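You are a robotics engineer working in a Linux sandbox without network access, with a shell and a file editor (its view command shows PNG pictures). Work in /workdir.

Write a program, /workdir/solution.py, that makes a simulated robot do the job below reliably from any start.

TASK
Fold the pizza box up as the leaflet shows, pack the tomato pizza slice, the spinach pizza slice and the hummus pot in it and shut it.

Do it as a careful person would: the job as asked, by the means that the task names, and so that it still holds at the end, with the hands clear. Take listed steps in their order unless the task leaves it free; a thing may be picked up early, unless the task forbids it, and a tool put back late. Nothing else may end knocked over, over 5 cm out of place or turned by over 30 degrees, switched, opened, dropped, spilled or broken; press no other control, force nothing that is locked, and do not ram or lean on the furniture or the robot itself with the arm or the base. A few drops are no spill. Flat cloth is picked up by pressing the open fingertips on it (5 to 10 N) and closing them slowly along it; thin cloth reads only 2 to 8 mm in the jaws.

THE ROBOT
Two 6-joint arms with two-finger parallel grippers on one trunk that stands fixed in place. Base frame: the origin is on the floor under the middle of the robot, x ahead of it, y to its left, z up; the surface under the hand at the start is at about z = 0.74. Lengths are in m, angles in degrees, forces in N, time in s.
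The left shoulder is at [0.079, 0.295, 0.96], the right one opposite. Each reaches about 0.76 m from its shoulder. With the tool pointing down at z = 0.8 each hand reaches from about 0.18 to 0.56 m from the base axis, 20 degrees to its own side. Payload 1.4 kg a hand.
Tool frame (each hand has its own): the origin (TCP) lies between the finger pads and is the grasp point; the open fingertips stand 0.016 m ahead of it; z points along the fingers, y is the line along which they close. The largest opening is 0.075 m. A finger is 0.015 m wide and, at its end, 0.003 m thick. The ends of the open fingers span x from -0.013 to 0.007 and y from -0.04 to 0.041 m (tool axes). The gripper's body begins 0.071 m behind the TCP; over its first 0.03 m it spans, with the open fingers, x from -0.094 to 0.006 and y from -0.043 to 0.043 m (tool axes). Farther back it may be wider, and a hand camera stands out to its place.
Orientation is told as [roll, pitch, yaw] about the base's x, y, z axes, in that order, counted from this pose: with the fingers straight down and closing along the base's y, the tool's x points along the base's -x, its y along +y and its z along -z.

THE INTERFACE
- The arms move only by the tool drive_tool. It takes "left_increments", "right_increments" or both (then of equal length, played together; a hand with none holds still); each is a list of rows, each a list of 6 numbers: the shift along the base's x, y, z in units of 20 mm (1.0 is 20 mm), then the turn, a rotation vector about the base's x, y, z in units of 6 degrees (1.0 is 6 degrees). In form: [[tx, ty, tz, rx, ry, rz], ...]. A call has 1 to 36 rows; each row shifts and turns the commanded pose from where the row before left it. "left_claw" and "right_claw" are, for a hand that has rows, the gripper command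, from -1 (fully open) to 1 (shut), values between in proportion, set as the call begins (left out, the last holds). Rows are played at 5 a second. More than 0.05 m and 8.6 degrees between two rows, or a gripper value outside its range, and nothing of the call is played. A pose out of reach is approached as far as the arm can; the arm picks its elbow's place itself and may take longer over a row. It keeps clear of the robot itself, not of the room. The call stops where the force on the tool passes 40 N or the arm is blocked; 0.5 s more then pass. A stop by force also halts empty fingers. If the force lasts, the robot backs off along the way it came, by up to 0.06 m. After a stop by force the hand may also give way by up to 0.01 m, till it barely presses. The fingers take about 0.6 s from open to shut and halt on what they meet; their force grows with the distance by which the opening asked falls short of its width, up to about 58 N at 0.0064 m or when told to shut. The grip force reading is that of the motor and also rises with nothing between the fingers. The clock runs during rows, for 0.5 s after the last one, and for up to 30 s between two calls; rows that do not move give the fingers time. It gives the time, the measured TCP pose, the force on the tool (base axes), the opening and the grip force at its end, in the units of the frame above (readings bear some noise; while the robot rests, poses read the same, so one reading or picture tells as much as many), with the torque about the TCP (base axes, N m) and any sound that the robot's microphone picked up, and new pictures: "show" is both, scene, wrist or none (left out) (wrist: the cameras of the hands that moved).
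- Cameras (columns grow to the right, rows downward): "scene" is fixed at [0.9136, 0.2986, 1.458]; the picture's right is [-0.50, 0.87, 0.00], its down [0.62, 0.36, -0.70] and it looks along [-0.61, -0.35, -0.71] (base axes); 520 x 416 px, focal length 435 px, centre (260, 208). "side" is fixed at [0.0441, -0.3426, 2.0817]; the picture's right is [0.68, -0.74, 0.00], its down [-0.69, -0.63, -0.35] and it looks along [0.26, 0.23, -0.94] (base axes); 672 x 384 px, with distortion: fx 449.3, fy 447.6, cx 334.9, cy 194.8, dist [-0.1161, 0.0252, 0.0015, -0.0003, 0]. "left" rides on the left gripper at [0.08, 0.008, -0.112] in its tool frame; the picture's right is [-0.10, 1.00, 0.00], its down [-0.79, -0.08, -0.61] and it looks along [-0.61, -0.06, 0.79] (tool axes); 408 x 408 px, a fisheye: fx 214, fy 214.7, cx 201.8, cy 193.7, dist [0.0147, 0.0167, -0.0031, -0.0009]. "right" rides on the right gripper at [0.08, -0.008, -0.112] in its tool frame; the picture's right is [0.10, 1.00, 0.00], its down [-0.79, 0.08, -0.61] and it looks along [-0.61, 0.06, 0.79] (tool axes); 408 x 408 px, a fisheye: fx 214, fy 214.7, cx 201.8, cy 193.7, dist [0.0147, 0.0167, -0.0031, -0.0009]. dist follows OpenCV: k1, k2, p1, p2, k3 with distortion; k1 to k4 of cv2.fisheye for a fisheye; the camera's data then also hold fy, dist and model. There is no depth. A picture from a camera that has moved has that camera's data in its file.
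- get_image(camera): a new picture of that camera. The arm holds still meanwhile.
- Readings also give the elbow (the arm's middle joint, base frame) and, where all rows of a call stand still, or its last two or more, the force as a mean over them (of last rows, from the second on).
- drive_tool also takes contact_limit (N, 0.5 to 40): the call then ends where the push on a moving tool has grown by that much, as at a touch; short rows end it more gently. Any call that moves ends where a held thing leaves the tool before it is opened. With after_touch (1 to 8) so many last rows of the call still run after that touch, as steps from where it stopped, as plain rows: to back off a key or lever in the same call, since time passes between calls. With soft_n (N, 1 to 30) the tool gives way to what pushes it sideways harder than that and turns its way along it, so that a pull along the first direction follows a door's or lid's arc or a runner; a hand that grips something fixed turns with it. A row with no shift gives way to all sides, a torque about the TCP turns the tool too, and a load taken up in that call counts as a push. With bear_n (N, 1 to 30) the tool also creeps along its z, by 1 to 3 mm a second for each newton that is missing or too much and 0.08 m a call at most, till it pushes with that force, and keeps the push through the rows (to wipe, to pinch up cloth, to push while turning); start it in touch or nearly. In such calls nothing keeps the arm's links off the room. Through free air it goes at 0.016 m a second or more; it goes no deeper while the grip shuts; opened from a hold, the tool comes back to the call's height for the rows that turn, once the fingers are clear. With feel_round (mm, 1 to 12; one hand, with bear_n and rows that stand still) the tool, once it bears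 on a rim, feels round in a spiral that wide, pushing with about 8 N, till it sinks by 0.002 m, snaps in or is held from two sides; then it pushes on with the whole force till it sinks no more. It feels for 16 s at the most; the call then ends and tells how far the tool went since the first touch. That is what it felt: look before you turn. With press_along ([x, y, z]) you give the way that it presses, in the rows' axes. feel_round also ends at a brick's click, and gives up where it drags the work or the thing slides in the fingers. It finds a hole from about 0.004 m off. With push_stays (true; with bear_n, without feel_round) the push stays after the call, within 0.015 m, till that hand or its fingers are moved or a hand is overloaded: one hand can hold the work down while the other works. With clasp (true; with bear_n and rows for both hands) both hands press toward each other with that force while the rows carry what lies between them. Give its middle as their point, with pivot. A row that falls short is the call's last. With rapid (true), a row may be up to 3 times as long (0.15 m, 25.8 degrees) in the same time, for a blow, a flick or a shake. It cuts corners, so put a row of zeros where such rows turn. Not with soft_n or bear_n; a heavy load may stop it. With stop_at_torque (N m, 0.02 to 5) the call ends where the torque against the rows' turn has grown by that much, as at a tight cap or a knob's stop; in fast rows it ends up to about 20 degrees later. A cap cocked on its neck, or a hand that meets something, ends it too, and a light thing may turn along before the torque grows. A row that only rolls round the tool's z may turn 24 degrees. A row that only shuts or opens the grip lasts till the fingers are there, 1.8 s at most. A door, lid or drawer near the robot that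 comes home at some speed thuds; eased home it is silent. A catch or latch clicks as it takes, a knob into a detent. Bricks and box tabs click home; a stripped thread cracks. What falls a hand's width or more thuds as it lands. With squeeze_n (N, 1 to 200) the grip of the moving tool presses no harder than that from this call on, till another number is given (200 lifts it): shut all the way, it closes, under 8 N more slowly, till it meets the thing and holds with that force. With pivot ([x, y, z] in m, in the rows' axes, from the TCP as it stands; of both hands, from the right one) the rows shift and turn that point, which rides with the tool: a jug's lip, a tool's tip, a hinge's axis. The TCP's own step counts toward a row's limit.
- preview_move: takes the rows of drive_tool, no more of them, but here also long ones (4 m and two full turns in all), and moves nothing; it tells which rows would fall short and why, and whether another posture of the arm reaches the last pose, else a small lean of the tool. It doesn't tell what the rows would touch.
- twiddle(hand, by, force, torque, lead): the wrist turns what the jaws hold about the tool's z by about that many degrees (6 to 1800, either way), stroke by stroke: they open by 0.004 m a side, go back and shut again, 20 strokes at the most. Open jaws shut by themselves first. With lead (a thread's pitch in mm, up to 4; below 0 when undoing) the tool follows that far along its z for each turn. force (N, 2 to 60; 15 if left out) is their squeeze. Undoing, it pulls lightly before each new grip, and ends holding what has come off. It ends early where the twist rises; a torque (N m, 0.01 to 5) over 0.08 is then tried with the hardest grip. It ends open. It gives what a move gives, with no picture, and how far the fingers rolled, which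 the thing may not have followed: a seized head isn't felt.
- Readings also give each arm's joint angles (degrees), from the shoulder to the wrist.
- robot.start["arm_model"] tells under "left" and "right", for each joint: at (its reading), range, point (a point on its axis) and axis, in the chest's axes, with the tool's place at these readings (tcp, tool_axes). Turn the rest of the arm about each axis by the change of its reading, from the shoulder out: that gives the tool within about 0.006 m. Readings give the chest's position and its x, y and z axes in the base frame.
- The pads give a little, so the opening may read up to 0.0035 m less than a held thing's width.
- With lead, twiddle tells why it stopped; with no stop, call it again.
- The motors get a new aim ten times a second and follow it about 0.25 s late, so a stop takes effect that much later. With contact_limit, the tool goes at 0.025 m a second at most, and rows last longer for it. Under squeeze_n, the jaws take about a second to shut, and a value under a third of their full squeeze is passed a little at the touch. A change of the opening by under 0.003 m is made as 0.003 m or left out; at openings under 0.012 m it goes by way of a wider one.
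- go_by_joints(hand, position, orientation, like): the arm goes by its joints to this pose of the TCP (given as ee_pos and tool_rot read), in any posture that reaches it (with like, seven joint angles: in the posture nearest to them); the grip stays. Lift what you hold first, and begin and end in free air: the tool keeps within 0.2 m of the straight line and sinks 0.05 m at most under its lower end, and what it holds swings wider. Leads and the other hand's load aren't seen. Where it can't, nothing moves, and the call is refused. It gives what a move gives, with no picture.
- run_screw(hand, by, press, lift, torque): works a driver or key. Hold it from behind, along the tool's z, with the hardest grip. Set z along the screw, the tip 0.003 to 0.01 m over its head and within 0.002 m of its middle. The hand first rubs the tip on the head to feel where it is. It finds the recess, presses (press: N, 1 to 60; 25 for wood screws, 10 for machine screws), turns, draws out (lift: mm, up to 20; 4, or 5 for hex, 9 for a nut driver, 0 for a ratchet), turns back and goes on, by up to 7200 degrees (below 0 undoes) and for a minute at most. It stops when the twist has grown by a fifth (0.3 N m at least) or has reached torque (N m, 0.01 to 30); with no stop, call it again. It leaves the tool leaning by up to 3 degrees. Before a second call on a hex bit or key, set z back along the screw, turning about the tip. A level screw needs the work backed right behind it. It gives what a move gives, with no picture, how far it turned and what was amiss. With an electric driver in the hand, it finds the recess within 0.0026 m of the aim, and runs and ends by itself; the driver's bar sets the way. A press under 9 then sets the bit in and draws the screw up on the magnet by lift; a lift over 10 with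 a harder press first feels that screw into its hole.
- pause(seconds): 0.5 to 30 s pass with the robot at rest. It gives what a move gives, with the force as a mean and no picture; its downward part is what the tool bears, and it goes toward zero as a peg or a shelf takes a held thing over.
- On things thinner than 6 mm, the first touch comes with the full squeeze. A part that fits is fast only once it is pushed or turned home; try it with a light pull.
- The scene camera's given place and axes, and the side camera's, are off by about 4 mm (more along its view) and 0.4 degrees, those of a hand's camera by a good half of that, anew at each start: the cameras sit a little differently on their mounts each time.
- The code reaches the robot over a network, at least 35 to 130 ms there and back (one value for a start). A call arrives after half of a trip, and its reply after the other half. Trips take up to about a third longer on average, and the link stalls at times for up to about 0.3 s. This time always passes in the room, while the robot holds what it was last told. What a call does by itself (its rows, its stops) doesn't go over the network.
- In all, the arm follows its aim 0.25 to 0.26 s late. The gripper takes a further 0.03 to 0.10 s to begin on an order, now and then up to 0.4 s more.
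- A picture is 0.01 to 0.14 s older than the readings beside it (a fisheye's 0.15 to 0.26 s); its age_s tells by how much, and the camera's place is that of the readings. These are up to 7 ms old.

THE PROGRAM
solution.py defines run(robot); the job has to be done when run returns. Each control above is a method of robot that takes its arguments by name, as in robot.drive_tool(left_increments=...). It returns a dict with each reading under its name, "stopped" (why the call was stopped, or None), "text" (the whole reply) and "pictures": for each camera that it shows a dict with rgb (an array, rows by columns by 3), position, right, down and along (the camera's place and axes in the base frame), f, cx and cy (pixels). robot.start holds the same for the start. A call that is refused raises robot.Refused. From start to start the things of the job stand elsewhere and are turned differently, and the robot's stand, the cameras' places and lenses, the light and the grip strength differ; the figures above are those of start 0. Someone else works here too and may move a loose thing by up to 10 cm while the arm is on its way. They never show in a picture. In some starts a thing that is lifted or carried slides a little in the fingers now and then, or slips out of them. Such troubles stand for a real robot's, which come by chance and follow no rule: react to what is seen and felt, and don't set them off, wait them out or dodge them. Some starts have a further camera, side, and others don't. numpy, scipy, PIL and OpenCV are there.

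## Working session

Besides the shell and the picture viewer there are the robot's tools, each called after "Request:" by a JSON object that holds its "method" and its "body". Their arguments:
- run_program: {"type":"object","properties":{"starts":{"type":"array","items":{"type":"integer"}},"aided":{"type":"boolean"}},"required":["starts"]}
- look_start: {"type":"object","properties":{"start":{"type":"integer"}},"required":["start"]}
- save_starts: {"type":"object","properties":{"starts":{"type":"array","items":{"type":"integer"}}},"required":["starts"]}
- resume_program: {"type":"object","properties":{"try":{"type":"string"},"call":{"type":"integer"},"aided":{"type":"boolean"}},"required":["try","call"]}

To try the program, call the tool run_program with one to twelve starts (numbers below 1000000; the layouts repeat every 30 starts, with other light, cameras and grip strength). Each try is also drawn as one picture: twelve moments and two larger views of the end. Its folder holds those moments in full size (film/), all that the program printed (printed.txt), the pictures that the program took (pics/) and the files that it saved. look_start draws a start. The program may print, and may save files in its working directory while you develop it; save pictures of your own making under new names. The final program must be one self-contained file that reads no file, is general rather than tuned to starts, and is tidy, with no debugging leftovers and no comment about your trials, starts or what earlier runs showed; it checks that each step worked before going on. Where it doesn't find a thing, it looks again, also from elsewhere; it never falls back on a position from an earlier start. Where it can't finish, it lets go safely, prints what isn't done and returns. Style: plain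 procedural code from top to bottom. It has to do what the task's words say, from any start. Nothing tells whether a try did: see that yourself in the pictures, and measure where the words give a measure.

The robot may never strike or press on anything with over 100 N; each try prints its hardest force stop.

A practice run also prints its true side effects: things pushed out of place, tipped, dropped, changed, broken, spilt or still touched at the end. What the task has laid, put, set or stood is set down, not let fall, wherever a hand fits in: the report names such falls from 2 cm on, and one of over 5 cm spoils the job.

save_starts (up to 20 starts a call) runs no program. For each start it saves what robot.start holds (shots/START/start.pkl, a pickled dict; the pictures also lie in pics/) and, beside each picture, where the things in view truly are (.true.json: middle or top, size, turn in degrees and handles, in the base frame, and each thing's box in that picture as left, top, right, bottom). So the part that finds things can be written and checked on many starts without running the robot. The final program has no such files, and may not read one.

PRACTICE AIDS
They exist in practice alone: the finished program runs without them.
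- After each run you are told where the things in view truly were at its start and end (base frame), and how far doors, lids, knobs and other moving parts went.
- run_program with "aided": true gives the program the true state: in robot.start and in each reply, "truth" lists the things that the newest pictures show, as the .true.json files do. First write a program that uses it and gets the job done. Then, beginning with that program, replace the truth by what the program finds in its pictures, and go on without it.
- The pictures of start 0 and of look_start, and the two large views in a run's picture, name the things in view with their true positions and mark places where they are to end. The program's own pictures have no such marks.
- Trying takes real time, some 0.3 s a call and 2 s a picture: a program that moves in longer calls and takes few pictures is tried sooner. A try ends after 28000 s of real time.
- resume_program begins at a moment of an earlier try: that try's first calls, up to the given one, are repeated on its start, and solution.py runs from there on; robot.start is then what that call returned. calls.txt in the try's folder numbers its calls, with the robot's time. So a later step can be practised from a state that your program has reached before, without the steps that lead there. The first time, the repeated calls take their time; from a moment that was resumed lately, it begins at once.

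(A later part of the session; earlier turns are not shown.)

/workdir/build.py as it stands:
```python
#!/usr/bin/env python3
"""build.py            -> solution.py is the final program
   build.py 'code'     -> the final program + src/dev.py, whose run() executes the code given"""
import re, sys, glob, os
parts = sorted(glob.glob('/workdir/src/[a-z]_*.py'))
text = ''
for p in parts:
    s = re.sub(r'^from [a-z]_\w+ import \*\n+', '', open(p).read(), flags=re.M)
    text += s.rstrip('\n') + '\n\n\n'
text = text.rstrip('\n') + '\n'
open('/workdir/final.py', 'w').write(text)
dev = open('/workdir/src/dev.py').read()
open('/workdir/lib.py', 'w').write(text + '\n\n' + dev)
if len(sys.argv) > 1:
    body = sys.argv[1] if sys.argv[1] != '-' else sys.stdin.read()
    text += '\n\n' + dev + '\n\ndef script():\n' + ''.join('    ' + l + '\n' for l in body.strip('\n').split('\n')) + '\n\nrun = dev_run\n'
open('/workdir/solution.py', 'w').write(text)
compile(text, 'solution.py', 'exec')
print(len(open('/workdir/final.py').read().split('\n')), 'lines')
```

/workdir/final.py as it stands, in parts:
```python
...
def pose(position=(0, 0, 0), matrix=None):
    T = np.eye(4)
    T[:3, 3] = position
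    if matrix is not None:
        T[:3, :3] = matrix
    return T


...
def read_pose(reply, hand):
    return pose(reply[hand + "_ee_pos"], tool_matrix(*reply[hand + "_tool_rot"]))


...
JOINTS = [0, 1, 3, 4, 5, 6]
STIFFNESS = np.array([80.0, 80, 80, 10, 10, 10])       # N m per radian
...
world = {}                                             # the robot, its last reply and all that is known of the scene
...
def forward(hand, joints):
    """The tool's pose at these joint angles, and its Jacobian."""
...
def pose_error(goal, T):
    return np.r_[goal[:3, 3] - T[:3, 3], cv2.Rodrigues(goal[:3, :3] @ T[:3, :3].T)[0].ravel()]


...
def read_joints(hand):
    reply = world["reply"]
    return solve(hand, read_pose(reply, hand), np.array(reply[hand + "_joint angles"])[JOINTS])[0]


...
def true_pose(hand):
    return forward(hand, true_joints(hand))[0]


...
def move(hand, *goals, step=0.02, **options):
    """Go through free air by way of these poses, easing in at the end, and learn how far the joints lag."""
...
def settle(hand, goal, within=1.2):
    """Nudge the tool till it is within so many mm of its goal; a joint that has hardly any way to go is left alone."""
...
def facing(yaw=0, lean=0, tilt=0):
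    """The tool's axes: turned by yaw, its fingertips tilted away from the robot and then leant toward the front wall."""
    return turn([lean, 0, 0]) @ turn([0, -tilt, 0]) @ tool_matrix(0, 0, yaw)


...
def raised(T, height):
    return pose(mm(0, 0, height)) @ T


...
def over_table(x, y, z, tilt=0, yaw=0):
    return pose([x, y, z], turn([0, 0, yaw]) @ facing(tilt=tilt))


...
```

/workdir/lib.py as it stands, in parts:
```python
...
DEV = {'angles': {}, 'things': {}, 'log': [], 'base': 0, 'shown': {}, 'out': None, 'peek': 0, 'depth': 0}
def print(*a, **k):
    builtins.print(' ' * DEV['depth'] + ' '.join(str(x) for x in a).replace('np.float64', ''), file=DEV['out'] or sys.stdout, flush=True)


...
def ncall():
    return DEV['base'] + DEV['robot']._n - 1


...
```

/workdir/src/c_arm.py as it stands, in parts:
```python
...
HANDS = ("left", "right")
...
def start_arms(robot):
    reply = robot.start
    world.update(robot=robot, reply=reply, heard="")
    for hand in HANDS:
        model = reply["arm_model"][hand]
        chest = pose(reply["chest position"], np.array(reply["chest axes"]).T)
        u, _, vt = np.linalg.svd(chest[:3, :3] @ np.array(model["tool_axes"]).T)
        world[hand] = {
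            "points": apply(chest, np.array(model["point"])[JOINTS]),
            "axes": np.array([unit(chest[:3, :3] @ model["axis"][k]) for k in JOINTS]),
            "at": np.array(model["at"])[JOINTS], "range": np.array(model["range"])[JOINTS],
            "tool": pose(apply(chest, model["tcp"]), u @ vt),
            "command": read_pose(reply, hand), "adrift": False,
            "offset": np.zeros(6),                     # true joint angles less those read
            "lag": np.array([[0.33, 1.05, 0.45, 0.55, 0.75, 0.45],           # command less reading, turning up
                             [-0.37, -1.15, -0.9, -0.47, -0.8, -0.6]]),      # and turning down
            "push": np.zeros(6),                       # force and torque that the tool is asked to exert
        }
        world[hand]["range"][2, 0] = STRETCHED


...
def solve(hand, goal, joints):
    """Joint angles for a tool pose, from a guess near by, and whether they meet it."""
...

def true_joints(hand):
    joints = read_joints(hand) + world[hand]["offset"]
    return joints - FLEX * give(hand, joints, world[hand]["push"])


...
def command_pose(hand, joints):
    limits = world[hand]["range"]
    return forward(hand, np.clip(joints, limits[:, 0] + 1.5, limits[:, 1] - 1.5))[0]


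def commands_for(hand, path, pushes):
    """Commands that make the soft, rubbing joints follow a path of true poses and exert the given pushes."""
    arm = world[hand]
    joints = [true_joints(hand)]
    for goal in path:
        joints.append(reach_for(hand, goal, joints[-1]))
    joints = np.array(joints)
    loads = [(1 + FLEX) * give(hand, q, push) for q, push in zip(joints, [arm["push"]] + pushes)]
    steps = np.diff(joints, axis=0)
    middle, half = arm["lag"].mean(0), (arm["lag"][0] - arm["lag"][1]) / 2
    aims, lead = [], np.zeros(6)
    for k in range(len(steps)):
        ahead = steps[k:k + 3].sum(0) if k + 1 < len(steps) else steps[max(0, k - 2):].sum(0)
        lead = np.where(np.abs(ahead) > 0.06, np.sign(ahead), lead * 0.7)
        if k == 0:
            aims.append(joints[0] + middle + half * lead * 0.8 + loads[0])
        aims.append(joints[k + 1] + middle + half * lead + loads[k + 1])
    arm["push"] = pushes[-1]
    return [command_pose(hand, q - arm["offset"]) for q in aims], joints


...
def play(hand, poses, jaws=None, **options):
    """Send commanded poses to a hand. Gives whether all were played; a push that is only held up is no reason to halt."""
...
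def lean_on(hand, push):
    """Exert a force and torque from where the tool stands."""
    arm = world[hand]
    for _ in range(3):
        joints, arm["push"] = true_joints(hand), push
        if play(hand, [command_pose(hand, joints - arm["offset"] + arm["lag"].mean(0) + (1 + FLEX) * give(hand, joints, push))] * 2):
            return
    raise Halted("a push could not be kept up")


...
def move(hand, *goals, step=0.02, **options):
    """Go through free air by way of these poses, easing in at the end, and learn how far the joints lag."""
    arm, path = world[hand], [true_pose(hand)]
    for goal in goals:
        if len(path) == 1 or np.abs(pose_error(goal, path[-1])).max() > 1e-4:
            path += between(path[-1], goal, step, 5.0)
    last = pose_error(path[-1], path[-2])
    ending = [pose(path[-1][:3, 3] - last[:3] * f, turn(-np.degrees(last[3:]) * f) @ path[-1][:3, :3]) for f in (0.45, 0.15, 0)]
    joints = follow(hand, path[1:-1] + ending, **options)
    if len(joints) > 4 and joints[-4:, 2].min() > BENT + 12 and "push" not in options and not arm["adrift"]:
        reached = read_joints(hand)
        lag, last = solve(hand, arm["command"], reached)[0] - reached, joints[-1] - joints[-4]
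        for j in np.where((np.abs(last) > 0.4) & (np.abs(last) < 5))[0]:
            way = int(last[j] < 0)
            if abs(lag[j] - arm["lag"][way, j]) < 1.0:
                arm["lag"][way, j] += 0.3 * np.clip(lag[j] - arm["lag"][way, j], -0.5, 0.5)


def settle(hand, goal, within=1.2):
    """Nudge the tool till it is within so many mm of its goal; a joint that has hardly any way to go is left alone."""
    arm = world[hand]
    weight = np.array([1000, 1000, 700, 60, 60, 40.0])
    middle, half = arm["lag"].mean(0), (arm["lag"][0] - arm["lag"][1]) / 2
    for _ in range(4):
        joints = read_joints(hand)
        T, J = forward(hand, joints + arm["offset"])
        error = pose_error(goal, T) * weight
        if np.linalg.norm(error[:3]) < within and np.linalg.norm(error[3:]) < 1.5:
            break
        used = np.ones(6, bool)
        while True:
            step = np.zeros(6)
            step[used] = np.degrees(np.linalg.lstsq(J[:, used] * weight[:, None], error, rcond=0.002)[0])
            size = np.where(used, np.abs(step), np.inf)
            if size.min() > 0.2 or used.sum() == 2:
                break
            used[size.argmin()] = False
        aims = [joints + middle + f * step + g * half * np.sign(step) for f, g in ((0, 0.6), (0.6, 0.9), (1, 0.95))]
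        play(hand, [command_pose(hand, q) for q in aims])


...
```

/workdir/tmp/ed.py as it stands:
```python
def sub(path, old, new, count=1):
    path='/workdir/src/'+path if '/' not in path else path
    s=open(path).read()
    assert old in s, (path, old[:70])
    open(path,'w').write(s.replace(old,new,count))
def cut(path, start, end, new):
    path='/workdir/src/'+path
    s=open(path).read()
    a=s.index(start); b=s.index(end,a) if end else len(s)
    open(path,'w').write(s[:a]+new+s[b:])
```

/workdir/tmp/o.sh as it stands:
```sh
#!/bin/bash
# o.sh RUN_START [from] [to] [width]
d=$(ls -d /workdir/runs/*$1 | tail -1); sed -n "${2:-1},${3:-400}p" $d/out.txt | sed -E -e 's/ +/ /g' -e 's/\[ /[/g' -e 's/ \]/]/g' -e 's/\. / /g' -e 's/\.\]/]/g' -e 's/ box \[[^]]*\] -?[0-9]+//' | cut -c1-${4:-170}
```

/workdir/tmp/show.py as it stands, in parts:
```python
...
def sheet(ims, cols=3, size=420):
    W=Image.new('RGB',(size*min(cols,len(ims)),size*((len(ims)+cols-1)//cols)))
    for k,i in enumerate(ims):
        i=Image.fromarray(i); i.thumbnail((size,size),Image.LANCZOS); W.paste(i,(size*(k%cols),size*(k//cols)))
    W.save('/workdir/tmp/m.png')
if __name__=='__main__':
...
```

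```bash
cd /workdir && tmp/o.sh 106_start20 1 60 200
```

```text
r 0.3 0 [21 125 35] up [0.05 0.79 0.49 0.54] dn [-0.15 -1.23 -0.44 -0.75] +- [0.97 -0.29 -0.65] -+ [-1.08 0.63 0.49]
r 0.38 0 [34 103 43] up [0.25 1.15 0.38 0.65] dn [-0.25 -1.39 -0.81 -0.69] +- [1.37 -0.75 -0.26] -+ [-1.27 0.47 0.53]
r 0.45 0 [47 80 53] up [0.27 1.25 0.53 0.36] dn [-0.31 -1.3 -0.77 -0.31] +- [1.24 -0.67 -0.49] -+ [-1.56 0.62 0.2]
r 0.49 0 [56 62 61] up [0.35 1.28 0.73 0.19] dn [-0.23 -1.86 -0.45 -0.84] +- [1.18 -0.33 -0.67] -+ [-1.63 0.7 0.66]
r 0.51 0 [63 49 68] up [0.28 0.83 0.92 -0.16] dn [-0.26 -2.38 0.3 -1.3] +- [1.05 0.13 -0.73] -+ [-1.74 0.6 0.47]
r 0.525 0 [68 38 73] up [0.34 1.6 0.44 0.72] dn [-0.46 -2.11 0.53 -1.04] +- [1.33 0.53 -0.45] -+ [-1.58 0.38 0.59]
r 0.54 0 [76 24 79] up [0.28 1.92 -0.91 0.7] dn [-0.31 -1.6 -0.35 -0.65] +- [0.73 1.12 -0.87] -+ [-1.82 0.23 -0.24]
r 0.55 15 [56 65 47] up [0.25 1.7 0.26 0.75] dn [-0.27 -1.68 -0.71 -0.66] +- [1.54 -0.48 -0.46] -+ [-1.5 0.34 0.58]
r 0.6 25 [57 60 37] up [0.24 1.65 0.29 0.75] dn [-0.32 -1.91 -0.64 -0.97] +- [1.26 -0.48 -0.71] -+ [-1.59 0.47 0.85]
r 0.5 30 [34 105 12] up [0.24 1.33 0.32 0.81] dn [-0.41 -1.49 -0.82 -0.72] +- [1.31 -0.73 -0.69] -+ [-1.38 0.89 0.52]
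r 0.4 0 [29 86 65] up [0.43 1.27 0.4 0.54] dn [-0.26 -1.63 -0.51 -0.68] +- [1.03 -0.49 -0.29] -+ [-1.37 0.8 0.46]
r 0.3 10 [-6 108 67] up [0.51 0.64 0.84 0.42] dn [-0.41 -1.02 -0.53 -0.94] +- [0.67 -0.3 -0.73] -+ [-0.76 1.01 0.36]
l 0.3 0 [8 109 63] up [0.44 0.84 0.82 0.55] dn [-0.43 -0.87 -0.78 -0.48] +- [0.5 -0.58 -0.44] -+ [-1.14 0.86 0.55]
l 0.38 0 [24 89 67] up [0.23 0.95 0.73 0.54] dn [-0.38 -1.57 -0.68 -0.72] +- [0.82 -0.65 -0.42] -+ [-1.28 0.56 0.61]
l 0.45 0 [41 62 77] up [0.25 1.2 0.25 0.59] dn [-0.41 -1.73 -0.71 -0.73] +- [1.17 -0.42 -0.54] -+ [-1.91 0.88 0.43]
l 0.49 0 [54 39 86] up [0.36 1.18 0.46 -0.03] dn [-0.42 -2.32 1.63 -1.34] +- [0.54 0.97 -0.86] -+ [-2.43 1.9 -0.29]
l 0.4 0 [55 52 72] up [0.44 0.69 1.19 -0.12] dn [-0.33 -2.44 1.78 -1.28] +- [1.17 0.5 -0.54] -+ [-1.67 0.79 0.3]
l 0.4 10 [57 59 57] up [0.41 1.12 0.83 0.26] dn [-0.26 -1.87 -0.32 -0.91] +- [1.13 -0.21 -0.55] -+ [-1.93 0.74 0.43]
l 0.45 25 [56 65 42] up [0.52 1.47 0.48 0.49] dn [-0.26 -2.2 0.17 -1.24] +- [1.53 0.09 -0.29] -+ [-2 1.14 0.14]
end: call 97 t 202.3 real 62 s cpu 2 s
```

```bash
cd /workdir && python3 - <<'EOF'
s=open('tmp/lagx.txt').read()
s=s.replace('''            res.append(lag)
''','''            w = -np.r_[world["reply"][hand + "_force"], world["reply"][hand + "_wrist_torque"]]
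            J = forward(hand, q)[1]
            res.append(np.r_[lag[1:4], np.degrees(J.T @ w / STIFFNESS)[1:4]])
''').replace('world["reply"][hand + "_force"]))','w, J, np.array(world["reply"][hand + "_joint angles"])[JOINTS], arm["command"]))')
s=s.replace("""'up', res[0][:4], 'dn', res[1][:4], '+-', res[2][1:4], '-+', res[3][1:4])""","""'up', res[0], 'dn', res[1], 'dq', (q - np.array(world["reply"][hand + "_joint angles"])[JOINTS])[1:4])""")
open('tmp/lagx.txt','w').write(s)
EOF
./build.py - < tmp/lagx.txt
```

```text
2253 lines
```

Request:
{"method": "run_program", "body": {"starts": [20], "aided": true}}

```text
start 20: the program ran to its end; ended at 204 s after 97 calls; force stops 0; side effects: none; picture: runs/107_start20/film.png
truly, at the start (base frame, m): pizza box middle [0.453, -0.101, 0.741], turned -173.0 degrees; tomato pizza slice middle [0.373, 0.178, 0.748], turned -4.0 degrees; pizza box inside top [0.453, -0.103, 0.743], turned -173.0 degrees; spinach pizza slice middle [0.525, 0.131, 0.748], turned -103.0 degrees; hummus pot middle [0.601, 0.21, 0.75], turned -94.0 degrees; pizza box right side middle [0.338, -0.116, 0.741], turned to 0.0 degrees (shut 90.0, open 0.0); pizza box right front ear middle [0.324, -0.009, 0.741], turned to -0.0 degrees (shut 90.0, open 0.0); pan support middle [0.459, 0.294, 0.781], turned 90.0 degrees; pizza box right back ear middle [0.351, -0.221, 0.741], turned to 0.0 degrees (shut 90.0, open 0.0); pizza box front wall middle [0.44, 0.004, 0.741], turned to -0.0 degrees (shut 90.0, open 0.0); pan support middle [0.503, 0.294, 0.781], turned 90.0 degrees; pizza box wall top middle [0.436, 0.032, 0.741], turned to -0.0 degrees (shut 90.0, open 0.0); pizza box inner wall middle [0.433, 0.059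, 0.741], turned to 0.0 degrees (shut 90.0, open 0.0); pizza box back wall middle [0.466, -0.207, 0.741], turned to -0.0 degrees (shut 90.0, open 0.0); small enamel disc middle [0.348, 0.39, 0.747], turned -90.0 degrees; pan support middle [0.547, 0.294, 0.781], turned 90.0 degrees
truly, at the end (base frame, m): pizza box middle [0.453, -0.101, 0.741], turned -173.0 degrees; tomato pizza slice middle [0.373, 0.178, 0.748], turned -4.0 degrees; pizza box inside top [0.453, -0.103, 0.743], turned -173.0 degrees; spinach pizza slice middle [0.525, 0.131, 0.748], turned -103.0 degrees; hummus pot middle [0.601, 0.21, 0.75], turned -94.0 degrees; pan support middle [0.459, 0.294, 0.781], turned 90.0 degrees; pizza box right back ear middle [0.351, -0.221, 0.742], turned to 0.0 degrees (shut 90.0, open 0.0); pizza box right lid wing middle [0.374, -0.323, 0.742], turned to -0.0 degrees (shut 90.0, open 0.0); small enamel disc middle [0.348, 0.39, 0.747], turned -90.0 degrees; pan support middle [0.503, 0.294, 0.781], turned 90.0 degrees; pizza box right side middle [0.338, -0.116, 0.741], turned to 0.0 degrees (shut 90.0, open 0.0); pizza box back wall middle [0.466, -0.207, 0.742], turned to 0.0 degrees (shut 90.0, open 0.0); pizza box lid middle [0.479, -0.307, 0.742], turned to -0.0 degrees (shut 90.0, open 0.0); pan support middle [0.547, 0.294, 0.781], turned 90.0 degrees; small flame crown middle [0.348, 0.462, 0.75], turned -90.0 degrees; drying block middle [0.525, 0.308, 0.752], turned -90.0 degrees
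truly, parts that move: pizza box right side turns from 90 (shut) to 0 (open) degrees: 0 at the start, 0 to 0 on the way, 0 at the end; pizza box right front ear turns from 90 (shut) to 0 (open) degrees: -0 at the start, -0 to -0 on the way, -0 at the end; pizza box right back ear turns from 90 (shut) to 0 (open) degrees: 0 at the start, 0 to 0 on the way, 0 at the end; pizza box front wall turns from 90 (shut) to 0 (open) degrees: -0 at the start, -0 to -0 on the way, -0 at the end; pizza box wall top turns from 90 (shut) to 0 (open) degrees: -0 at the start, -0 to -0 on the way, -0 at the end; pizza box inner wall turns from 90 (shut) to 0 (open) degrees: 0 at the start, 0 to 0 on the way, -0 at the end; pizza box back wall turns from 90 (shut) to 0 (open) degrees: -0 at the start, -0 to -0 on the way, 0 at the end; pizza box right lid wing turns from 90 (shut) to 0 (open) degrees: 0 at the start, 0 to 0 on the way, -0 at the end
```

```bash
cd /workdir && tmp/o.sh 107_start20 1 60 200
```

```text
r 0.3 0 [21 125 35] up [0.69 0.55 0.37 0.36 0.22 -0.32] dn [-1.11 -0.57 -0.74 -0.54 -0.27 0.67] dq [-0.02 -0.01 0.04]
r 0.38 0 [34 103 43] up [1.01 0.52 0.5 0.4 0.11 -1.08] dn [-1.36 -1.18 -0.46 -0.72 -0.38 0.49] dq [-0 0.01 -0.04]
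r 0.45 0 [47 80 53] up [1.25 0.02 0.42 0.07 -0.65 -5.38] dn [-1.61 -0.61 -0.6 -0.72 -0.19 1.69] dq [0.03 -0.04 -0]
r 0.49 0 [56 62 62] up [1.34 0.26 0.32 0.18 -0.51 -5.31] dn [-1.74 -0.7 -0.61 -0.73 -0.06 2.97] dq [0.06 -0.06 0.02]
r 0.51 0 [63 49 67] up [1.06 0.55 0.28 -0.05 -0.84 -8.03] dn [-2.05 -0.18 -0.78 -0.93 -0.07 4.13] dq [0.12 -0.25 0.11]
r 0.525 0 [68 38 73] up [1.09 0.8 0.04 -0.22 -0.83 -7.84] dn [-2.73 0.93 -1.55 -0.78 -0.11 3.38] dq [-0.03 0.12 -0.09]
r 0.54 0 [79 21 81] up [2.12 -1.54 1.08 -0.48 -1.12 -11.27] dn [-2.65 1.97 -1.44 0.21 0.94 11.11] dq [0.14 -0.29 0.12]
r 0.55 15 [56 65 47] up [1.39 0.6 0.63 0.78 0.48 0.64] dn [-1.66 -0.24 -0.43 0.19 1.43 11.19] dq [0.1 -0.14 0.14]
r 0.6 25 [58 60 38] up [1.66 0.4 0.84 1.27 1.01 3.64] dn [-2.22 -0.01 -1.28 -1.24 -0.79 -1.99] dq [-0.07 0.06 -0.08]
r 0.5 30 [34 106 11] up [1.11 0.69 0.64 0.8 0.4 0.58] dn [-1.54 -1.05 -0.84 -1.22 -0.86 -2.47] dq [-0.01 -0.03 0.05]
r 0.4 0 [29 86 65] up [0.7 0.61 0.39 0.19 -0.04 -1.24] dn [-1.93 -0.18 -0.98 -0.53 -0.32 0.29] dq [0.01 -0.13 0.05]
r 0.3 10 [-6 108 67] up [0.46 0.87 0.42 0.27 0.14 -0.85] dn [-0.77 -0.78 -0.64 -0.62 -0.94 -2.6] dq [-0.03 -0.04 0.04]
l 0.3 0 [8 110 62] up [0.41 0.68 0.41 0.18 -0.06 -1.67] dn [-0.79 -1.13 -0.43 -0.47 -0.38 0.19] dq [0.04 -0 0.04]
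l 0.38 0 [24 89 67] up [0.56 0.59 0.37 0.39 0.31 0.11] dn [-1.26 -0.8 -0.38 -0.37 -0.06 1.31] dq [-0.03 0.03 -0.02]
l 0.45 0 [41 62 77] up [1.34 0.04 0.59 0.26 -0.55 -6.29] dn [-1.76 -0.33 -0.87 -0.82 -0.35 1.41] dq [-0.02 0.03 -0.04]
l 0.49 0 [53 40 85] up [1.02 -0.17 0.2 -0.87 -1.84 -14.3] dn [-2.08 0.43 -0.88 -0.16 0.94 11.43] dq [-0.05 -0.02 -0.01]
l 0.4 0 [55 54 72] up [1.25 0.19 0.76 0.65 0.55 1.65] dn [-2.23 0.61 -0.92 0.38 1.5 12.45] dq [-0.05 0.2 -0.13]
l 0.4 10 [57 60 56] up [1.41 0.42 0.61 0.74 0.09 -2.59] dn [-1.58 -0.93 -0.16 -0.23 0.85 8.45] dq [-0.1 0.16 -0.07]
l 0.45 25 [56 65 42] up [1.67 0.39 0.91 0.83 0.36 -0.21] dn [-2.23 -0.08 -0.73 -0.64 0.56 6.9] dq [0.02 -0.01 0.01]
end: call 97 t 203.9 real 68 s cpu 2 s
```

```bash
cd /workdir && cat > tmp/setx.txt <<'EOF'
world["box"] = np.eye(4)
rng = np.random.default_rng(1)
res = []
for hand, poses in (("right", [(0.30, -0.2, 0.80, 0, 0), (0.38, -0.1, 0.80, 0, 90), (0.45, -0.2, 0.80, 0, 90), (0.49, -0.2, 0.80, 0, 90), (0.50, -0.15, 0.80, 0, 90), (0.515, -0.2, 0.80, 0, 90), (0.525, -0.3, 0.80, 0, 90),
                             (0.55, -0.2, 0.80, 15, 0), (0.6, -0.2, 0.80, 25, 0)]),
                    ("left", [(0.38, 0.1, 0.85, 0, 0), (0.45, 0.1, 0.85, 10, 0), (0.4, -0.05, 0.8, 10, 0), (0.45, -0.05, 0.8, 25, 0)])):
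    arm = world[hand]
    for x, y, z, tilt, yaw in poses:
        line = []
        for k in range(3):
            G = pose([x, y, z], facing(yaw, 0, tilt))
            move(hand, pose(np.r_[rng.uniform(-0.01, 0.01, 2), 0.05]) @ G, step=0.03)
            move(hand, G, step=0.01)
            e0 = pose_error(G, true_pose(hand))[:3] * 1000
            n = ncall()
            settle(hand, G)
            e1 = pose_error(G, true_pose(hand))[:3] * 1000
            res.append((read_joints(hand)[2], *e0, *e1, ncall() - n))
            line.append(f"{e0.round(0)}>{np.linalg.norm(e1):.1f}/{ncall() - n}")
        print(hand[0], x, tilt, round(read_joints(hand)[2]), *line)
    move(hand, over_table(0.3, 0.25 if hand == "left" else -0.28, 0.98, 15), step=0.03)
res = np.array(res)
for m in (res[:, 0] > 58, res[:, 0] <= 58):
    print("rms move", np.sqrt((res[m, 1:4] ** 2).mean(0)), "settled", np.sqrt((res[m, 4:7] ** 2).mean(0)), "calls", res[m, 7].mean().round(1))
EOF
./build.py - < tmp/setx.txt
```

```text
2253 lines
```

Request:
{"method": "run_program", "body": {"starts": [20]}}

```text
start 20: the program ran to its end; ended at 256 s after 132 calls; force stops 0; side effects: none; picture: runs/108_start20/film.png
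truly, at the start (base frame, m): pizza box middle [0.453, -0.101, 0.741], turned -173.0 degrees; tomato pizza slice middle [0.373, 0.178, 0.748], turned -4.0 degrees; pizza box inside top [0.453, -0.103, 0.743], turned -173.0 degrees; spinach pizza slice middle [0.525, 0.131, 0.748], turned -103.0 degrees; hummus pot middle [0.601, 0.21, 0.75], turned -94.0 degrees; pizza box right side middle [0.338, -0.116, 0.741], turned to 0.0 degrees (shut 90.0, open 0.0); pizza box right front ear middle [0.324, -0.009, 0.741], turned to -0.0 degrees (shut 90.0, open 0.0); pan support middle [0.459, 0.294, 0.781], turned 90.0 degrees; pizza box right back ear middle [0.351, -0.221, 0.741], turned to 0.0 degrees (shut 90.0, open 0.0); pizza box front wall middle [0.44, 0.004, 0.741], turned to -0.0 degrees (shut 90.0, open 0.0); pan support middle [0.503, 0.294, 0.781], turned 90.0 degrees; pizza box wall top middle [0.436, 0.032, 0.741], turned to -0.0 degrees (shut 90.0, open 0.0); pizza box inner wall middle [0.433, 0.059, 0.741], turned to 0.0 degrees (shut 90.0, open 0.0); pizza box back wall middle [0.466, -0.207, 0.741], turned to -0.0 degrees (shut 90.0, open 0.0); small enamel disc middle [0.348, 0.39, 0.747], turned -90.0 degrees; pan support middle [0.547, 0.294, 0.781], turned 90.0 degrees
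truly, at the end (base frame, m): pizza box middle [0.453, -0.101, 0.741], turned -173.0 degrees; tomato pizza slice middle [0.373, 0.178, 0.748], turned -4.0 degrees; pizza box inside top [0.453, -0.103, 0.743], turned -173.0 degrees; spinach pizza slice middle [0.525, 0.131, 0.748], turned -103.0 degrees; hummus pot middle [0.601, 0.21, 0.75], turned -94.0 degrees; pizza box right back ear middle [0.351, -0.221, 0.741], turned to 0.0 degrees (shut 90.0, open 0.0); pan support middle [0.459, 0.294, 0.781], turned 90.0 degrees; pizza box right lid wing middle [0.374, -0.323, 0.741], turned to 0.0 degrees (shut 90.0, open 0.0); small enamel disc middle [0.348, 0.39, 0.747], turned -90.0 degrees; pan support middle [0.503, 0.294, 0.781], turned 90.0 degrees; pizza box right side middle [0.338, -0.116, 0.741], turned to 0.0 degrees (shut 90.0, open 0.0); pizza box lid middle [0.479, -0.307, 0.741], turned to 0.0 degrees (shut 90.0, open 0.0); pizza box back wall middle [0.466, -0.207, 0.741], turned to -0.0 degrees (shut 90.0, open 0.0); small flame crown middle [0.348, 0.462, 0.75], turned -90.0 degrees; pan support middle [0.547, 0.294, 0.781], turned 90.0 degrees; drying block middle [0.525, 0.308, 0.752], turned -90.0 degrees
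truly, parts that move: pizza box right side turns from 90 (shut) to 0 (open) degrees: 0 at the start, 0 to 0 on the way, 0 at the end; pizza box right front ear turns from 90 (shut) to 0 (open) degrees: -0 at the start, -0 to -0 on the way, -0 at the end; pizza box right back ear turns from 90 (shut) to 0 (open) degrees: 0 at the start, 0 to 0 on the way, 0 at the end; pizza box front wall turns from 90 (shut) to 0 (open) degrees: -0 at the start, -0 to -0 on the way, -0 at the end; pizza box wall top turns from 90 (shut) to 0 (open) degrees: -0 at the start, -0 to -0 on the way, -0 at the end; pizza box inner wall turns from 90 (shut) to 0 (open) degrees: 0 at the start, 0 to 0 on the way, 0 at the end; pizza box back wall turns from 90 (shut) to 0 (open) degrees: -0 at the start, -0 to -0 on the way, -0 at the end; pizza box right lid wing turns from 90 (shut) to 0 (open) degrees: 0 at the start, 0 to 0 on the way, 0 at the end
solution.py:2524: RuntimeWarning: Mean of empty slice.
  print("rms move", np.sqrt((res[m, 1:4] ** 2).mean(0)), "settled", np.sqrt((res[m, 4:7] ** 2).mean(0)), "calls", res[m, 7].mean().round(1))
  ret = um.true_divide(
  ret = ret.dtype.type(ret / rcount)
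```

```bash
cd /workdir && tmp/o.sh 108_start20 1 60 200
```

```text
r 0.3 0 125 [-0 -0 0]>0.6/0 [0 -0 0]>0.5/0 [1 -0 -0]>0.7/0
r 0.38 0 95 [-1 -1 -1]>0.9/1 [0 1 -1]>1.4/0 [-0 -0 -1]>1.2/0
r 0.45 0 91 [-1 1 -0]>1.6/4 [-1 0 -1]>2.9/4 [-1 0 -1]>0.3/2
r 0.49 0 76 [-1 0 -1]>0.8/1 [-1 0 0]>0.9/0 [-1 1 -1]>1.5/1
r 0.5 0 64 [1 1 2]>1.1/2 [-1 1 -1]>2.0/4 [1 0 0]>0.7/0
r 0.515 0 66 [-0 1 -1]>1.2/0 [-1 -1 0]>1.0/0 [-1 1 -1]>2.1/4
r 0.525 0 71 [-2 -0 -1]>0.6/1 [-0 2 -0]>0.4/4 [-0 -1 0]>0.7/0
r 0.55 15 64 [1 1 0]>1.1/0 [0 1 -0]>0.8/0 [-1 1 -1]>1.0/2
r 0.6 25 60 [0 -0 -1]>1.4/0 [-0 -1 -2]>2.1/4 [2 -0 1]>0.6/1
l 0.38 0 86 [0 -0 -2]>1.5/1 [-1 -0 -1]>1.5/0 [-0 -0 -1]>0.6/0
l 0.45 10 76 [-0 0 -1]>1.3/0 [-1 1 -2]>1.0/1 [0 -1 2]>0.6/4
l 0.4 10 58 [-1 1 -1]>3.3/4 [-1 1 -2]>0.6/2 [-1 -0 -1]>1.4/0
l 0.45 25 66 [-1 1 -3]>0.5/3 [1 -2 2]>1.2/2 [0 -1 -1]>1.4/0
rms move [0.9 0.8 1.2] settled [0.7 0.6 0.9] calls 1.3
rms move [nan nan nan] settled [nan nan nan] calls nan
end: call 132 t 255.8 real 73 s cpu 2 s
```

```bash
cd /workdir && python3 - <<'EOF'
import sys; sys.path.insert(0,'/workdir/tmp')
from ed import *
sub('c_arm.py','''[[0.33, 1.05, 0.45, 0.55, 0.75, 0.45],           # command less reading, turning up
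                             [-0.37, -1.15, -0.9,''','''[[0.33, 1.05, 0.5, 0.55, 0.75, 0.45],            # command less reading, turning up
                             [-0.37, -1.38, -0.8,''')
sub('c_arm.py','''def true_joints(hand):''','''def burden(hand, joints):
    """For each joint, how its friction at this posture compares with the usual; the shoulder's grows with the arm's reach."""
    reach = np.linalg.norm((forward(hand, joints)[0][:3, 3] - world[hand]["points"][0])[:2])
    return np.array([1, reach / 0.36 if DEV.get('burden', 1) else 0.9, 1, 1, 1, 1])


def lag(hand, joints, way=0):
    """By how much the command has to lead for each joint to turn up (1), turn down (-1) or rest (0)."""
    up, down = world[hand]["lag"] * burden(hand, joints)
    return (up + down + way * (up - down)) / 2


def true_joints(hand):''')
sub('c_arm.py','''    middle, half = arm["lag"].mean(0), (arm["lag"][0] - arm["lag"][1]) / 2
    aims, lead''','''    aims, lead''')
sub('c_arm.py','''joints[0] + middle + half * lead * 0.8 + loads[0]''','''joints[0] + lag(hand, joints[0], 0.8 * lead) + loads[0]''')
sub('c_arm.py','''joints[k + 1] + middle + half * lead + loads[k + 1]''','''joints[k + 1] + lag(hand, joints[k + 1], lead) + loads[k + 1]''')
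sub('c_arm.py','''joints - arm["offset"] + arm["lag"].mean(0) + (1''','''joints - arm["offset"] + lag(hand, joints) + (1''')
sub('c_arm.py','''        lag, last = solve(hand, arm["command"], reached)[0] - reached, joints[-1] - joints[-4]''','''        lead, last = (solve(hand, arm["command"], reached)[0] - reached) / burden(hand, reached), joints[-1] - joints[-4]''')
sub('c_arm.py','''abs(lag[j] - arm["lag"][way, j]) < 1.0''','''abs(lead[j] - arm["lag"][way, j]) < 1.0''')
sub('c_arm.py','''np.clip(lag[j] - arm["lag"][way, j], -0.5, 0.5)''','''np.clip(lead[j] - arm["lag"][way, j], -0.5, 0.5)''')
sub('c_arm.py','''    middle, half = arm["lag"].mean(0), (arm["lag"][0] - arm["lag"][1]) / 2
    for _ in range(4):
        joints = read_joints(hand)
''','''    urge = np.zeros((2, 6))                            # what each joint has been found to need beyond its lag, up and down
    for _ in range(5):
        joints = read_joints(hand)
''')
sub('c_arm.py','''        aims = [joints + middle + f * step + g * half * np.sign(step) for f, g in ((0, 0.6), (0.6, 0.9), (1, 0.95))]
        play(hand, [command_pose(hand, q) for q in aims])
''','''        way = (step < 0).astype(int), np.arange(6)
        aims = [joints + f * (step + urge[way] * used) + lag(hand, joints, g * np.sign(step)) for f, g in ((0, 0.6), (0.6, 0.9), (1, 0.95))]
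        play(hand, [command_pose(hand, q) for q in aims])
        urge[way] += DEV.get('urge', 0.7) * np.clip(joints + step - read_joints(hand), -1, 1) * used
''')
s=open('tmp/setx.txt').read()
s=s.replace('''[(0.30, -0.2, 0.80, 0, 0), (0.38, -0.1, 0.80, 0, 90), (0.45, -0.2, 0.80, 0, 90), (0.49, -0.2, 0.80, 0, 90), (0.50, -0.15, 0.80, 0, 90), (0.515, -0.2, 0.80, 0, 90), (0.525, -0.3, 0.80, 0, 90),
                             (0.55, -0.2, 0.80, 15, 0), (0.6, -0.2, 0.80, 25, 0)]''','''[(0.30, -0.2, 0.80, 0, 0), (0.45, -0.2, 0.80, 0, 90), (0.50, -0.15, 0.80, 0, 90), (0.53, -0.15, 0.80, 0, 90), (0.54, -0.15, 0.80, 0, 90), (0.575, -0.3, 0.80, 0, 90),
                             (0.515, -0.2, 0.80, 0, 0), (0.62, -0.2, 0.80, 25, 0)]''')
s=s.replace("[(0.38, 0.1, 0.85, 0, 0), (0.45, 0.1, 0.85, 10, 0), (0.4, -0.05, 0.8, 10, 0), (0.45, -0.05, 0.8, 25, 0)]","[(0.38, 0.1, 0.85, 0, 0), (0.4, -0.05, 0.8, 10, 0), (0.4, -0.07, 0.8, 10, 0), (0.45, -0.1, 0.8, 25, 0)]")
s=s.replace("        print(hand[0], x, tilt, round(read_joints(hand)[2]), *line)\n","")
lines=s.split('\n')
body='\n'.join('    '+l for l in lines[1:])
s=lines[0]+'\nkeep = {h: world[h]["lag"].copy() for h in HANDS}\nfor DEV["burden"], DEV["urge"] in ((0, 0), (1, 0), (1, 0.7)):\n    print(DEV["burden"], DEV["urge"])\n    for h in HANDS: world[h]["lag"] = keep[h].copy()\n'+body
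s=s.replace('''"calls", res[m, 7].mean().round(1))''','''"calls", res[m, 7].mean().round(1), "max", np.sort(np.linalg.norm(res[m, 4:7], axis=1))[-3:], m.sum(), "mean", res[m, 1:4].mean(0))''')
open('tmp/setx.txt','w').write(s)
EOF
./build.py - < tmp/setx.txt
```

```text
2266 lines
```

Request:
{"method": "run_program", "body": {"starts": [20,26], "aided": true}}

```text
start 20: the program ran to its end; ended at 843 s after 473 calls; force stops 0; side effects: none; picture: runs/109_start20/film.png
truly, at the start (base frame, m): pizza box middle [0.453, -0.101, 0.741], turned -173.0 degrees; tomato pizza slice middle [0.373, 0.178, 0.748], turned -4.0 degrees; pizza box inside top [0.453, -0.103, 0.743], turned -173.0 degrees; spinach pizza slice middle [0.525, 0.131, 0.748], turned -103.0 degrees; hummus pot middle [0.601, 0.21, 0.75], turned -94.0 degrees; pizza box right side middle [0.338, -0.116, 0.741], turned to 0.0 degrees (shut 90.0, open 0.0); pizza box right front ear middle [0.324, -0.009, 0.741], turned to -0.0 degrees (shut 90.0, open 0.0); pan support middle [0.459, 0.294, 0.781], turned 90.0 degrees; pizza box right back ear middle [0.351, -0.221, 0.741], turned to 0.0 degrees (shut 90.0, open 0.0); pizza box front wall middle [0.44, 0.004, 0.741], turned to -0.0 degrees (shut 90.0, open 0.0); pan support middle [0.503, 0.294, 0.781], turned 90.0 degrees; pizza box wall top middle [0.436, 0.032, 0.741], turned to -0.0 degrees (shut 90.0, open 0.0); pizza box inner wall middle [0.433, 0.059, 0.741], turned to 0.0 degrees (shut 90.0, open 0.0); pizza box back wall middle [0.466, -0.207, 0.741], turned to -0.0 degrees (shut 90.0, open 0.0); small enamel disc middle [0.348, 0.39, 0.747], turned -90.0 degrees; pan support middle [0.547, 0.294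, 0.781], turned 90.0 degrees
truly, at the end (base frame, m): pizza box middle [0.453, -0.101, 0.741], turned -173.0 degrees; tomato pizza slice middle [0.373, 0.178, 0.748], turned -4.0 degrees; pizza box inside top [0.453, -0.103, 0.743], turned -173.0 degrees; spinach pizza slice middle [0.525, 0.131, 0.748], turned -103.0 degrees; hummus pot middle [0.601, 0.21, 0.75], turned -94.0 degrees; pan support middle [0.459, 0.294, 0.781], turned 90.0 degrees; pizza box right back ear middle [0.351, -0.221, 0.741], turned to 0.0 degrees (shut 90.0, open 0.0); pizza box right lid wing middle [0.374, -0.323, 0.741], turned to 0.0 degrees (shut 90.0, open 0.0); small enamel disc middle [0.348, 0.39, 0.747], turned -90.0 degrees; pan support middle [0.503, 0.294, 0.781], turned 90.0 degrees; pizza box right side middle [0.338, -0.116, 0.741], turned to 0.0 degrees (shut 90.0, open 0.0); pizza box back wall middle [0.466, -0.207, 0.741], turned to -0.0 degrees (shut 90.0, open 0.0); pizza box lid middle [0.479, -0.307, 0.741], turned to 0.0 degrees (shut 90.0, open 0.0); pan support middle [0.547, 0.294, 0.781], turned 90.0 degrees; small flame crown middle [0.348, 0.462, 0.75], turned -90.0 degrees; drying block middle [0.525, 0.308, 0.752], turned -90.0 degrees
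truly, parts that move: pizza box right side turns from 90 (shut) to 0 (open) degrees: 0 at the start, 0 to 0 on the way, 0 at the end; pizza box right front ear turns from 90 (shut) to 0 (open) degrees: -0 at the start, -0 to -0 on the way, -0 at the end; pizza box right back ear turns from 90 (shut) to 0 (open) degrees: 0 at the start, 0 to 0 on the way, 0 at the end; pizza box front wall turns from 90 (shut) to 0 (open) degrees: -0 at the start, -0 to -0 on the way, -0 at the end; pizza box wall top turns from 90 (shut) to 0 (open) degrees: -0 at the start, -0 to -0 on the way, -0 at the end; pizza box inner wall turns from 90 (shut) to 0 (open) degrees: 0 at the start, 0 to 0 on the way, 0 at the end; pizza box back wall turns from 90 (shut) to 0 (open) degrees: -0 at the start, -0 to -0 on the way, -0 at the end; pizza box right lid wing turns from 90 (shut) to 0 (open) degrees: 0 at the start, 0 to 0 on the way, 0 at the end

start 26: the program ran to its end; ended at 878 s after 524 calls; force stops 0; side effects: none; picture: runs/109_start26/film.png
truly, at the start (base frame, m): pizza box middle [0.434, -0.175, 0.741], turned 156.0 degrees; tomato pizza slice middle [0.307, 0.162, 0.748], turned 53.0 degrees; pizza box inside top [0.433, -0.177, 0.743], turned 156.0 degrees; spinach pizza slice middle [0.509, 0.075, 0.748], turned -88.0 degrees; hummus pot middle [0.605, 0.158, 0.75], turned -171.0 degrees; burner body middle [0.463, 0.58, 0.788], turned -90.0 degrees; small flame crown middle [0.298, 0.412, 0.75], turned -90.0 degrees; enamel ring middle [0.408, 0.377, 0.747], turned -90.0 degrees; pizza box right side middle [0.328, -0.127, 0.741], turned to 0.0 degrees (shut 90.0, open 0.0); small enamel disc middle [0.298, 0.34, 0.747], turned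 -90.0 degrees; pizza box right back ear middle [0.285, -0.224, 0.741], turned to 0.0 degrees (shut 90.0, open 0.0); pizza box right front ear middle [0.372, -0.029, 0.741], turned to -0.0 degrees (shut 90.0, open 0.0); pizza box back wall middle [0.39, -0.272, 0.741], turned to -0.0 degrees (shut 90.0, open 0.0); pan support middle [0.409, 0.244, 0.781], turned 90.0 degrees; pizza box front wall middle [0.478, -0.078, 0.741], turned to -0.0 degrees (shut 90.0, open 0.0); pizza box wall top middle [0.489, -0.053, 0.741], turned to -0.0 degrees (shut 90.0, open 0.0)
truly, at the end (base frame, m): pizza box middle [0.434, -0.175, 0.741], turned 156.0 degrees; tomato pizza slice middle [0.307, 0.162, 0.748], turned 53.0 degrees; pizza box inside top [0.433, -0.177, 0.743], turned 156.0 degrees; spinach pizza slice middle [0.509, 0.075, 0.748], turned -88.0 degrees; hummus pot middle [0.605, 0.158, 0.75], turned -171.0 degrees; pan support middle [0.409, 0.244, 0.781], turned 90.0 degrees; pizza box right back ear middle [0.285, -0.224, 0.741], turned to 0.0 degrees (shut 90.0, open 0.0); pizza box right lid wing middle [0.251, -0.323, 0.741], turned to 0.0 degrees (shut 90.0, open 0.0); pan support middle [0.453, 0.244, 0.781], turned 90.0 degrees; small enamel disc middle [0.298, 0.34, 0.747], turned -90.0 degrees; pizza box back wall middle [0.39, -0.272, 0.741], turned to -0.0 degrees (shut 90.0, open 0.0); pizza box lid middle [0.349, -0.364, 0.741], turned to 0.0 degrees (shut 90.0, open 0.0); pan support middle [0.497, 0.244, 0.781], turned 90.0 degrees; pizza box right side middle [0.328, -0.127, 0.741], turned to 0.0 degrees (shut 90.0, open 0.0); small flame crown middle [0.298, 0.412, 0.75], turned -90.0 degrees; enamel ring middle [0.408, 0.377, 0.747], turned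 -90.0 degrees
truly, parts that move: pizza box right side turns from 90 (shut) to 0 (open) degrees: 0 at the start, 0 to 0 on the way, 0 at the end; pizza box right back ear turns from 90 (shut) to 0 (open) degrees: 0 at the start, 0 to 0 on the way, 0 at the end; pizza box right front ear turns from 90 (shut) to 0 (open) degrees: -0 at the start, -0 to -0 on the way, -0 at the end; pizza box back wall turns from 90 (shut) to 0 (open) degrees: -0 at the start, -0 to -0 on the way, -0 at the end; pizza box front wall turns from 90 (shut) to 0 (open) degrees: -0 at the start, -0 to -0 on the way, -0 at the end; pizza box wall top turns from 90 (shut) to 0 (open) degrees: -0 at the start, -0 to -0 on the way, -0 at the end; pizza box right lid wing turns from 90 (shut) to 0 (open) degrees: 0 at the start, 0 to 0 on the way, 0 at the end; pizza box lid turns from 90 (shut) to 0 (open) degrees: 0 at the start, 0 to 0 on the way, 0 at the end
```

```bash
cd /workdir && tmp/o.sh 109_start20 1 60 200; tmp/o.sh 109_start26 1 60 200
```

```text
0 0
rms move [0.7 0.7 1.5] settled [0.6 0.5 0.6] calls 1.1 max [1.2 1.3 1.5] 15 mean [-0.2 0 -1.1]
rms move [2.7 1.5 5] settled [0.8 0.7 1.3] calls 3.2 max [2.4 2.6 2.8] 21 mean [0.5 -0.1 -1.7]
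1 0
rms move [0.8 0.9 1.3] settled [0.7 0.5 0.9] calls 1.7 max [1.5 1.9 2.2] 15 mean [0.2 0.6 0]
rms move [3 1 5] settled [0.9 0.6 1.6] calls 3.1 max [2.8 3.9 4.9] 21 mean [1.7 -0 -0.7]
1 0.7
rms move [0.6 0.7 1.3] settled [0.7 0.7 0.7] calls 0.9 max [1.2 1.4 3.4] 15 mean [0.2 0.3 -0.3]
rms move [1.7 0.9 6.2] settled [1 0.8 1.3] calls 3.1 max [2.5 3.4 5] 21 mean [0.8 -0 -2.4]
end: call 473 t 842.8 real 268 s cpu 6 s
0 0
rms move [1.6 0.9 1.3] settled [0.7 0.5 0.8] calls 1.2 max [1.4 1.5 1.7] 15 mean [0.4 0.2 -0.3]
rms move [3.1 1.5 5.5] settled [1.8 0.6 2.6] calls 3.2 max [5.3 8.2 8.9] 21 mean [2.4 -0.3 3.6]
1 0
rms move [1.6 1.1 1.5] settled [0.5 0.6 0.6] calls 1.7 max [1.2 1.2 1.7] 15 mean [1.2 -0.7 0.9]
rms move [2.9 1.4 4.4] settled [1.4 1.3 2.3] calls 3.2 max [3.4 4.7 10.2] 21 mean [1.7 -0.4 2.4]
1 0.7
rms move [1.8 0.8 2.1] settled [1.1 0.6 0.9] calls 2.5 max [1.4 2.8 4.1] 15 mean [1 -0.3 0.8]
rms move [3.6 2 5.4] settled [1.4 1.1 1.3] calls 4.0 max [3.2 3.3 5.4] 21 mean [3.1 -1.1 3.9]
end: call 524 t 878.4 real 284 s cpu 6 s
```

```bash
cd /workdir && cat > tmp/x.txt <<'EOF'
world["box"] = np.eye(4)
np.set_printoptions(precision=2)
hand = "right"; arm = world[hand]
G = pose([0.54, -0.15, 0.80], facing(90))
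move(hand, raised(G, 50), step=0.03)
move(hand, G, step=0.01)
def show(tag):
    q = read_joints(hand); c = solve(hand, arm["command"], q)[0]
    print(tag, "cmd", c[1:4], "q", q[1:4], "lag", (c - q), "gap", pose_error(arm["command"], read_pose(world["reply"], hand))[:3] * 1000, "F", world["reply"]["right_force"])
    return c
c = show("end")
for k in range(2):
    play(hand, [arm["command"]] * 4); show("hold")
for j, d in ((2, 0.6), (2, -0.6), (1, -0.7), (1, 0.7)):
    for k in range(6):
        c[j] += d
        play(hand, [command_pose(hand, c)] * 2); show(f"J{j + 1} {d}")
EOF
./build.py - < tmp/x.txt
```

```text
2266 lines
```

Request:
{"method": "run_program", "body": {"starts": [26], "aided": true}}

```text
start 26: the program ran to its end; ended at 33 s after 28 calls; force stops 0; side effects: none; picture: runs/110_start26/film.png
truly, at the start (base frame, m): pizza box middle [0.434, -0.175, 0.741], turned 156.0 degrees; tomato pizza slice middle [0.307, 0.162, 0.748], turned 53.0 degrees; pizza box inside top [0.433, -0.177, 0.743], turned 156.0 degrees; spinach pizza slice middle [0.509, 0.075, 0.748], turned -88.0 degrees; hummus pot middle [0.605, 0.158, 0.75], turned -171.0 degrees; burner body middle [0.463, 0.58, 0.788], turned -90.0 degrees; small flame crown middle [0.298, 0.412, 0.75], turned -90.0 degrees; enamel ring middle [0.408, 0.377, 0.747], turned -90.0 degrees; pizza box right side middle [0.328, -0.127, 0.741], turned to 0.0 degrees (shut 90.0, open 0.0); small enamel disc middle [0.298, 0.34, 0.747], turned -90.0 degrees; pizza box right back ear middle [0.285, -0.224, 0.741], turned to 0.0 degrees (shut 90.0, open 0.0); pizza box right front ear middle [0.372, -0.029, 0.741], turned to -0.0 degrees (shut 90.0, open 0.0);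 pizza box back wall middle [0.39, -0.272, 0.741], turned to -0.0 degrees (shut 90.0, open 0.0); pan support middle [0.409, 0.244, 0.781], turned 90.0 degrees; pizza box front wall middle [0.478, -0.078, 0.741], turned to -0.0 degrees (shut 90.0, open 0.0); pizza box wall top middle [0.489, -0.053, 0.741], turned to -0.0 degrees (shut 90.0, open 0.0)
truly, at the end (base frame, m): pizza box middle [0.434, -0.175, 0.741], turned 156.0 degrees; tomato pizza slice middle [0.307, 0.162, 0.748], turned 53.0 degrees; pizza box inside top [0.433, -0.177, 0.743], turned 156.0 degrees; spinach pizza slice middle [0.509, 0.075, 0.748], turned -88.0 degrees; hummus pot middle [0.605, 0.158, 0.75], turned -171.0 degrees; pizza box left front ear middle [0.584, -0.125, 0.741], turned to -0.0 degrees (shut 90.0, open 0.0); pizza box left side middle [0.54, -0.223, 0.741], turned to 0.0 degrees (shut 90.0, open 0.0); pizza box front wall middle [0.478, -0.078, 0.741], turned to -0.0 degrees (shut 90.0, open 0.0); pizza box wall top middle [0.489, -0.053, 0.741], turned to -0.0 degrees (shut 90.0, open 0.0); pizza box inner wall middle [0.5, -0.028, 0.741], turned to 0.0 degrees (shut 90.0, open 0.0); leaflet middle [0.716, -0.129, 0.873], turned -88.0 degrees; pizza box left back ear middle [0.496, -0.319, 0.741], turned to 0.0 degrees (shut 90.0, open 0.0); pizza box back wall middle [0.39, -0.272, 0.741], turned to -0.0 degrees (shut 90.0, open 0.0); pizza box right front ear middle [0.372, -0.029, 0.741], turned to -0.0 degrees (shut 90.0, open 0.0); pizza box right side middle [0.328, -0.127, 0.741], turned to 0.0 degrees (shut 90.0, open 0.0); burner body middle [0.463, 0.58, 0.788], turned -90.0 degrees
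truly, parts that move: pizza box right side turns from 90 (shut) to 0 (open) degrees: 0 at the start, 0 to 0 on the way, 0 at the end; pizza box right back ear turns from 90 (shut) to 0 (open) degrees: 0 at the start, 0 to 0 on the way, 0 at the end; pizza box right front ear turns from 90 (shut) to 0 (open) degrees: -0 at the start, -0 to -0 on the way, -0 at the end; pizza box back wall turns from 90 (shut) to 0 (open) degrees: -0 at the start, -0 to -0 on the way, -0 at the end; pizza box front wall turns from 90 (shut) to 0 (open) degrees: -0 at the start, -0 to -0 on the way, -0 at the end; pizza box wall top turns from 90 (shut) to 0 (open) degrees: -0 at the start, -0 to -0 on the way, -0 at the end; pizza box left front ear turns from 90 (shut) to 0 (open) degrees: -0 at the start, -0 to -0 on the way, -0 at the end; pizza box left side turns from 90 (shut) to 0 (open) degrees: 0 at the start, 0 to 0 on the way, 0 at the end
```

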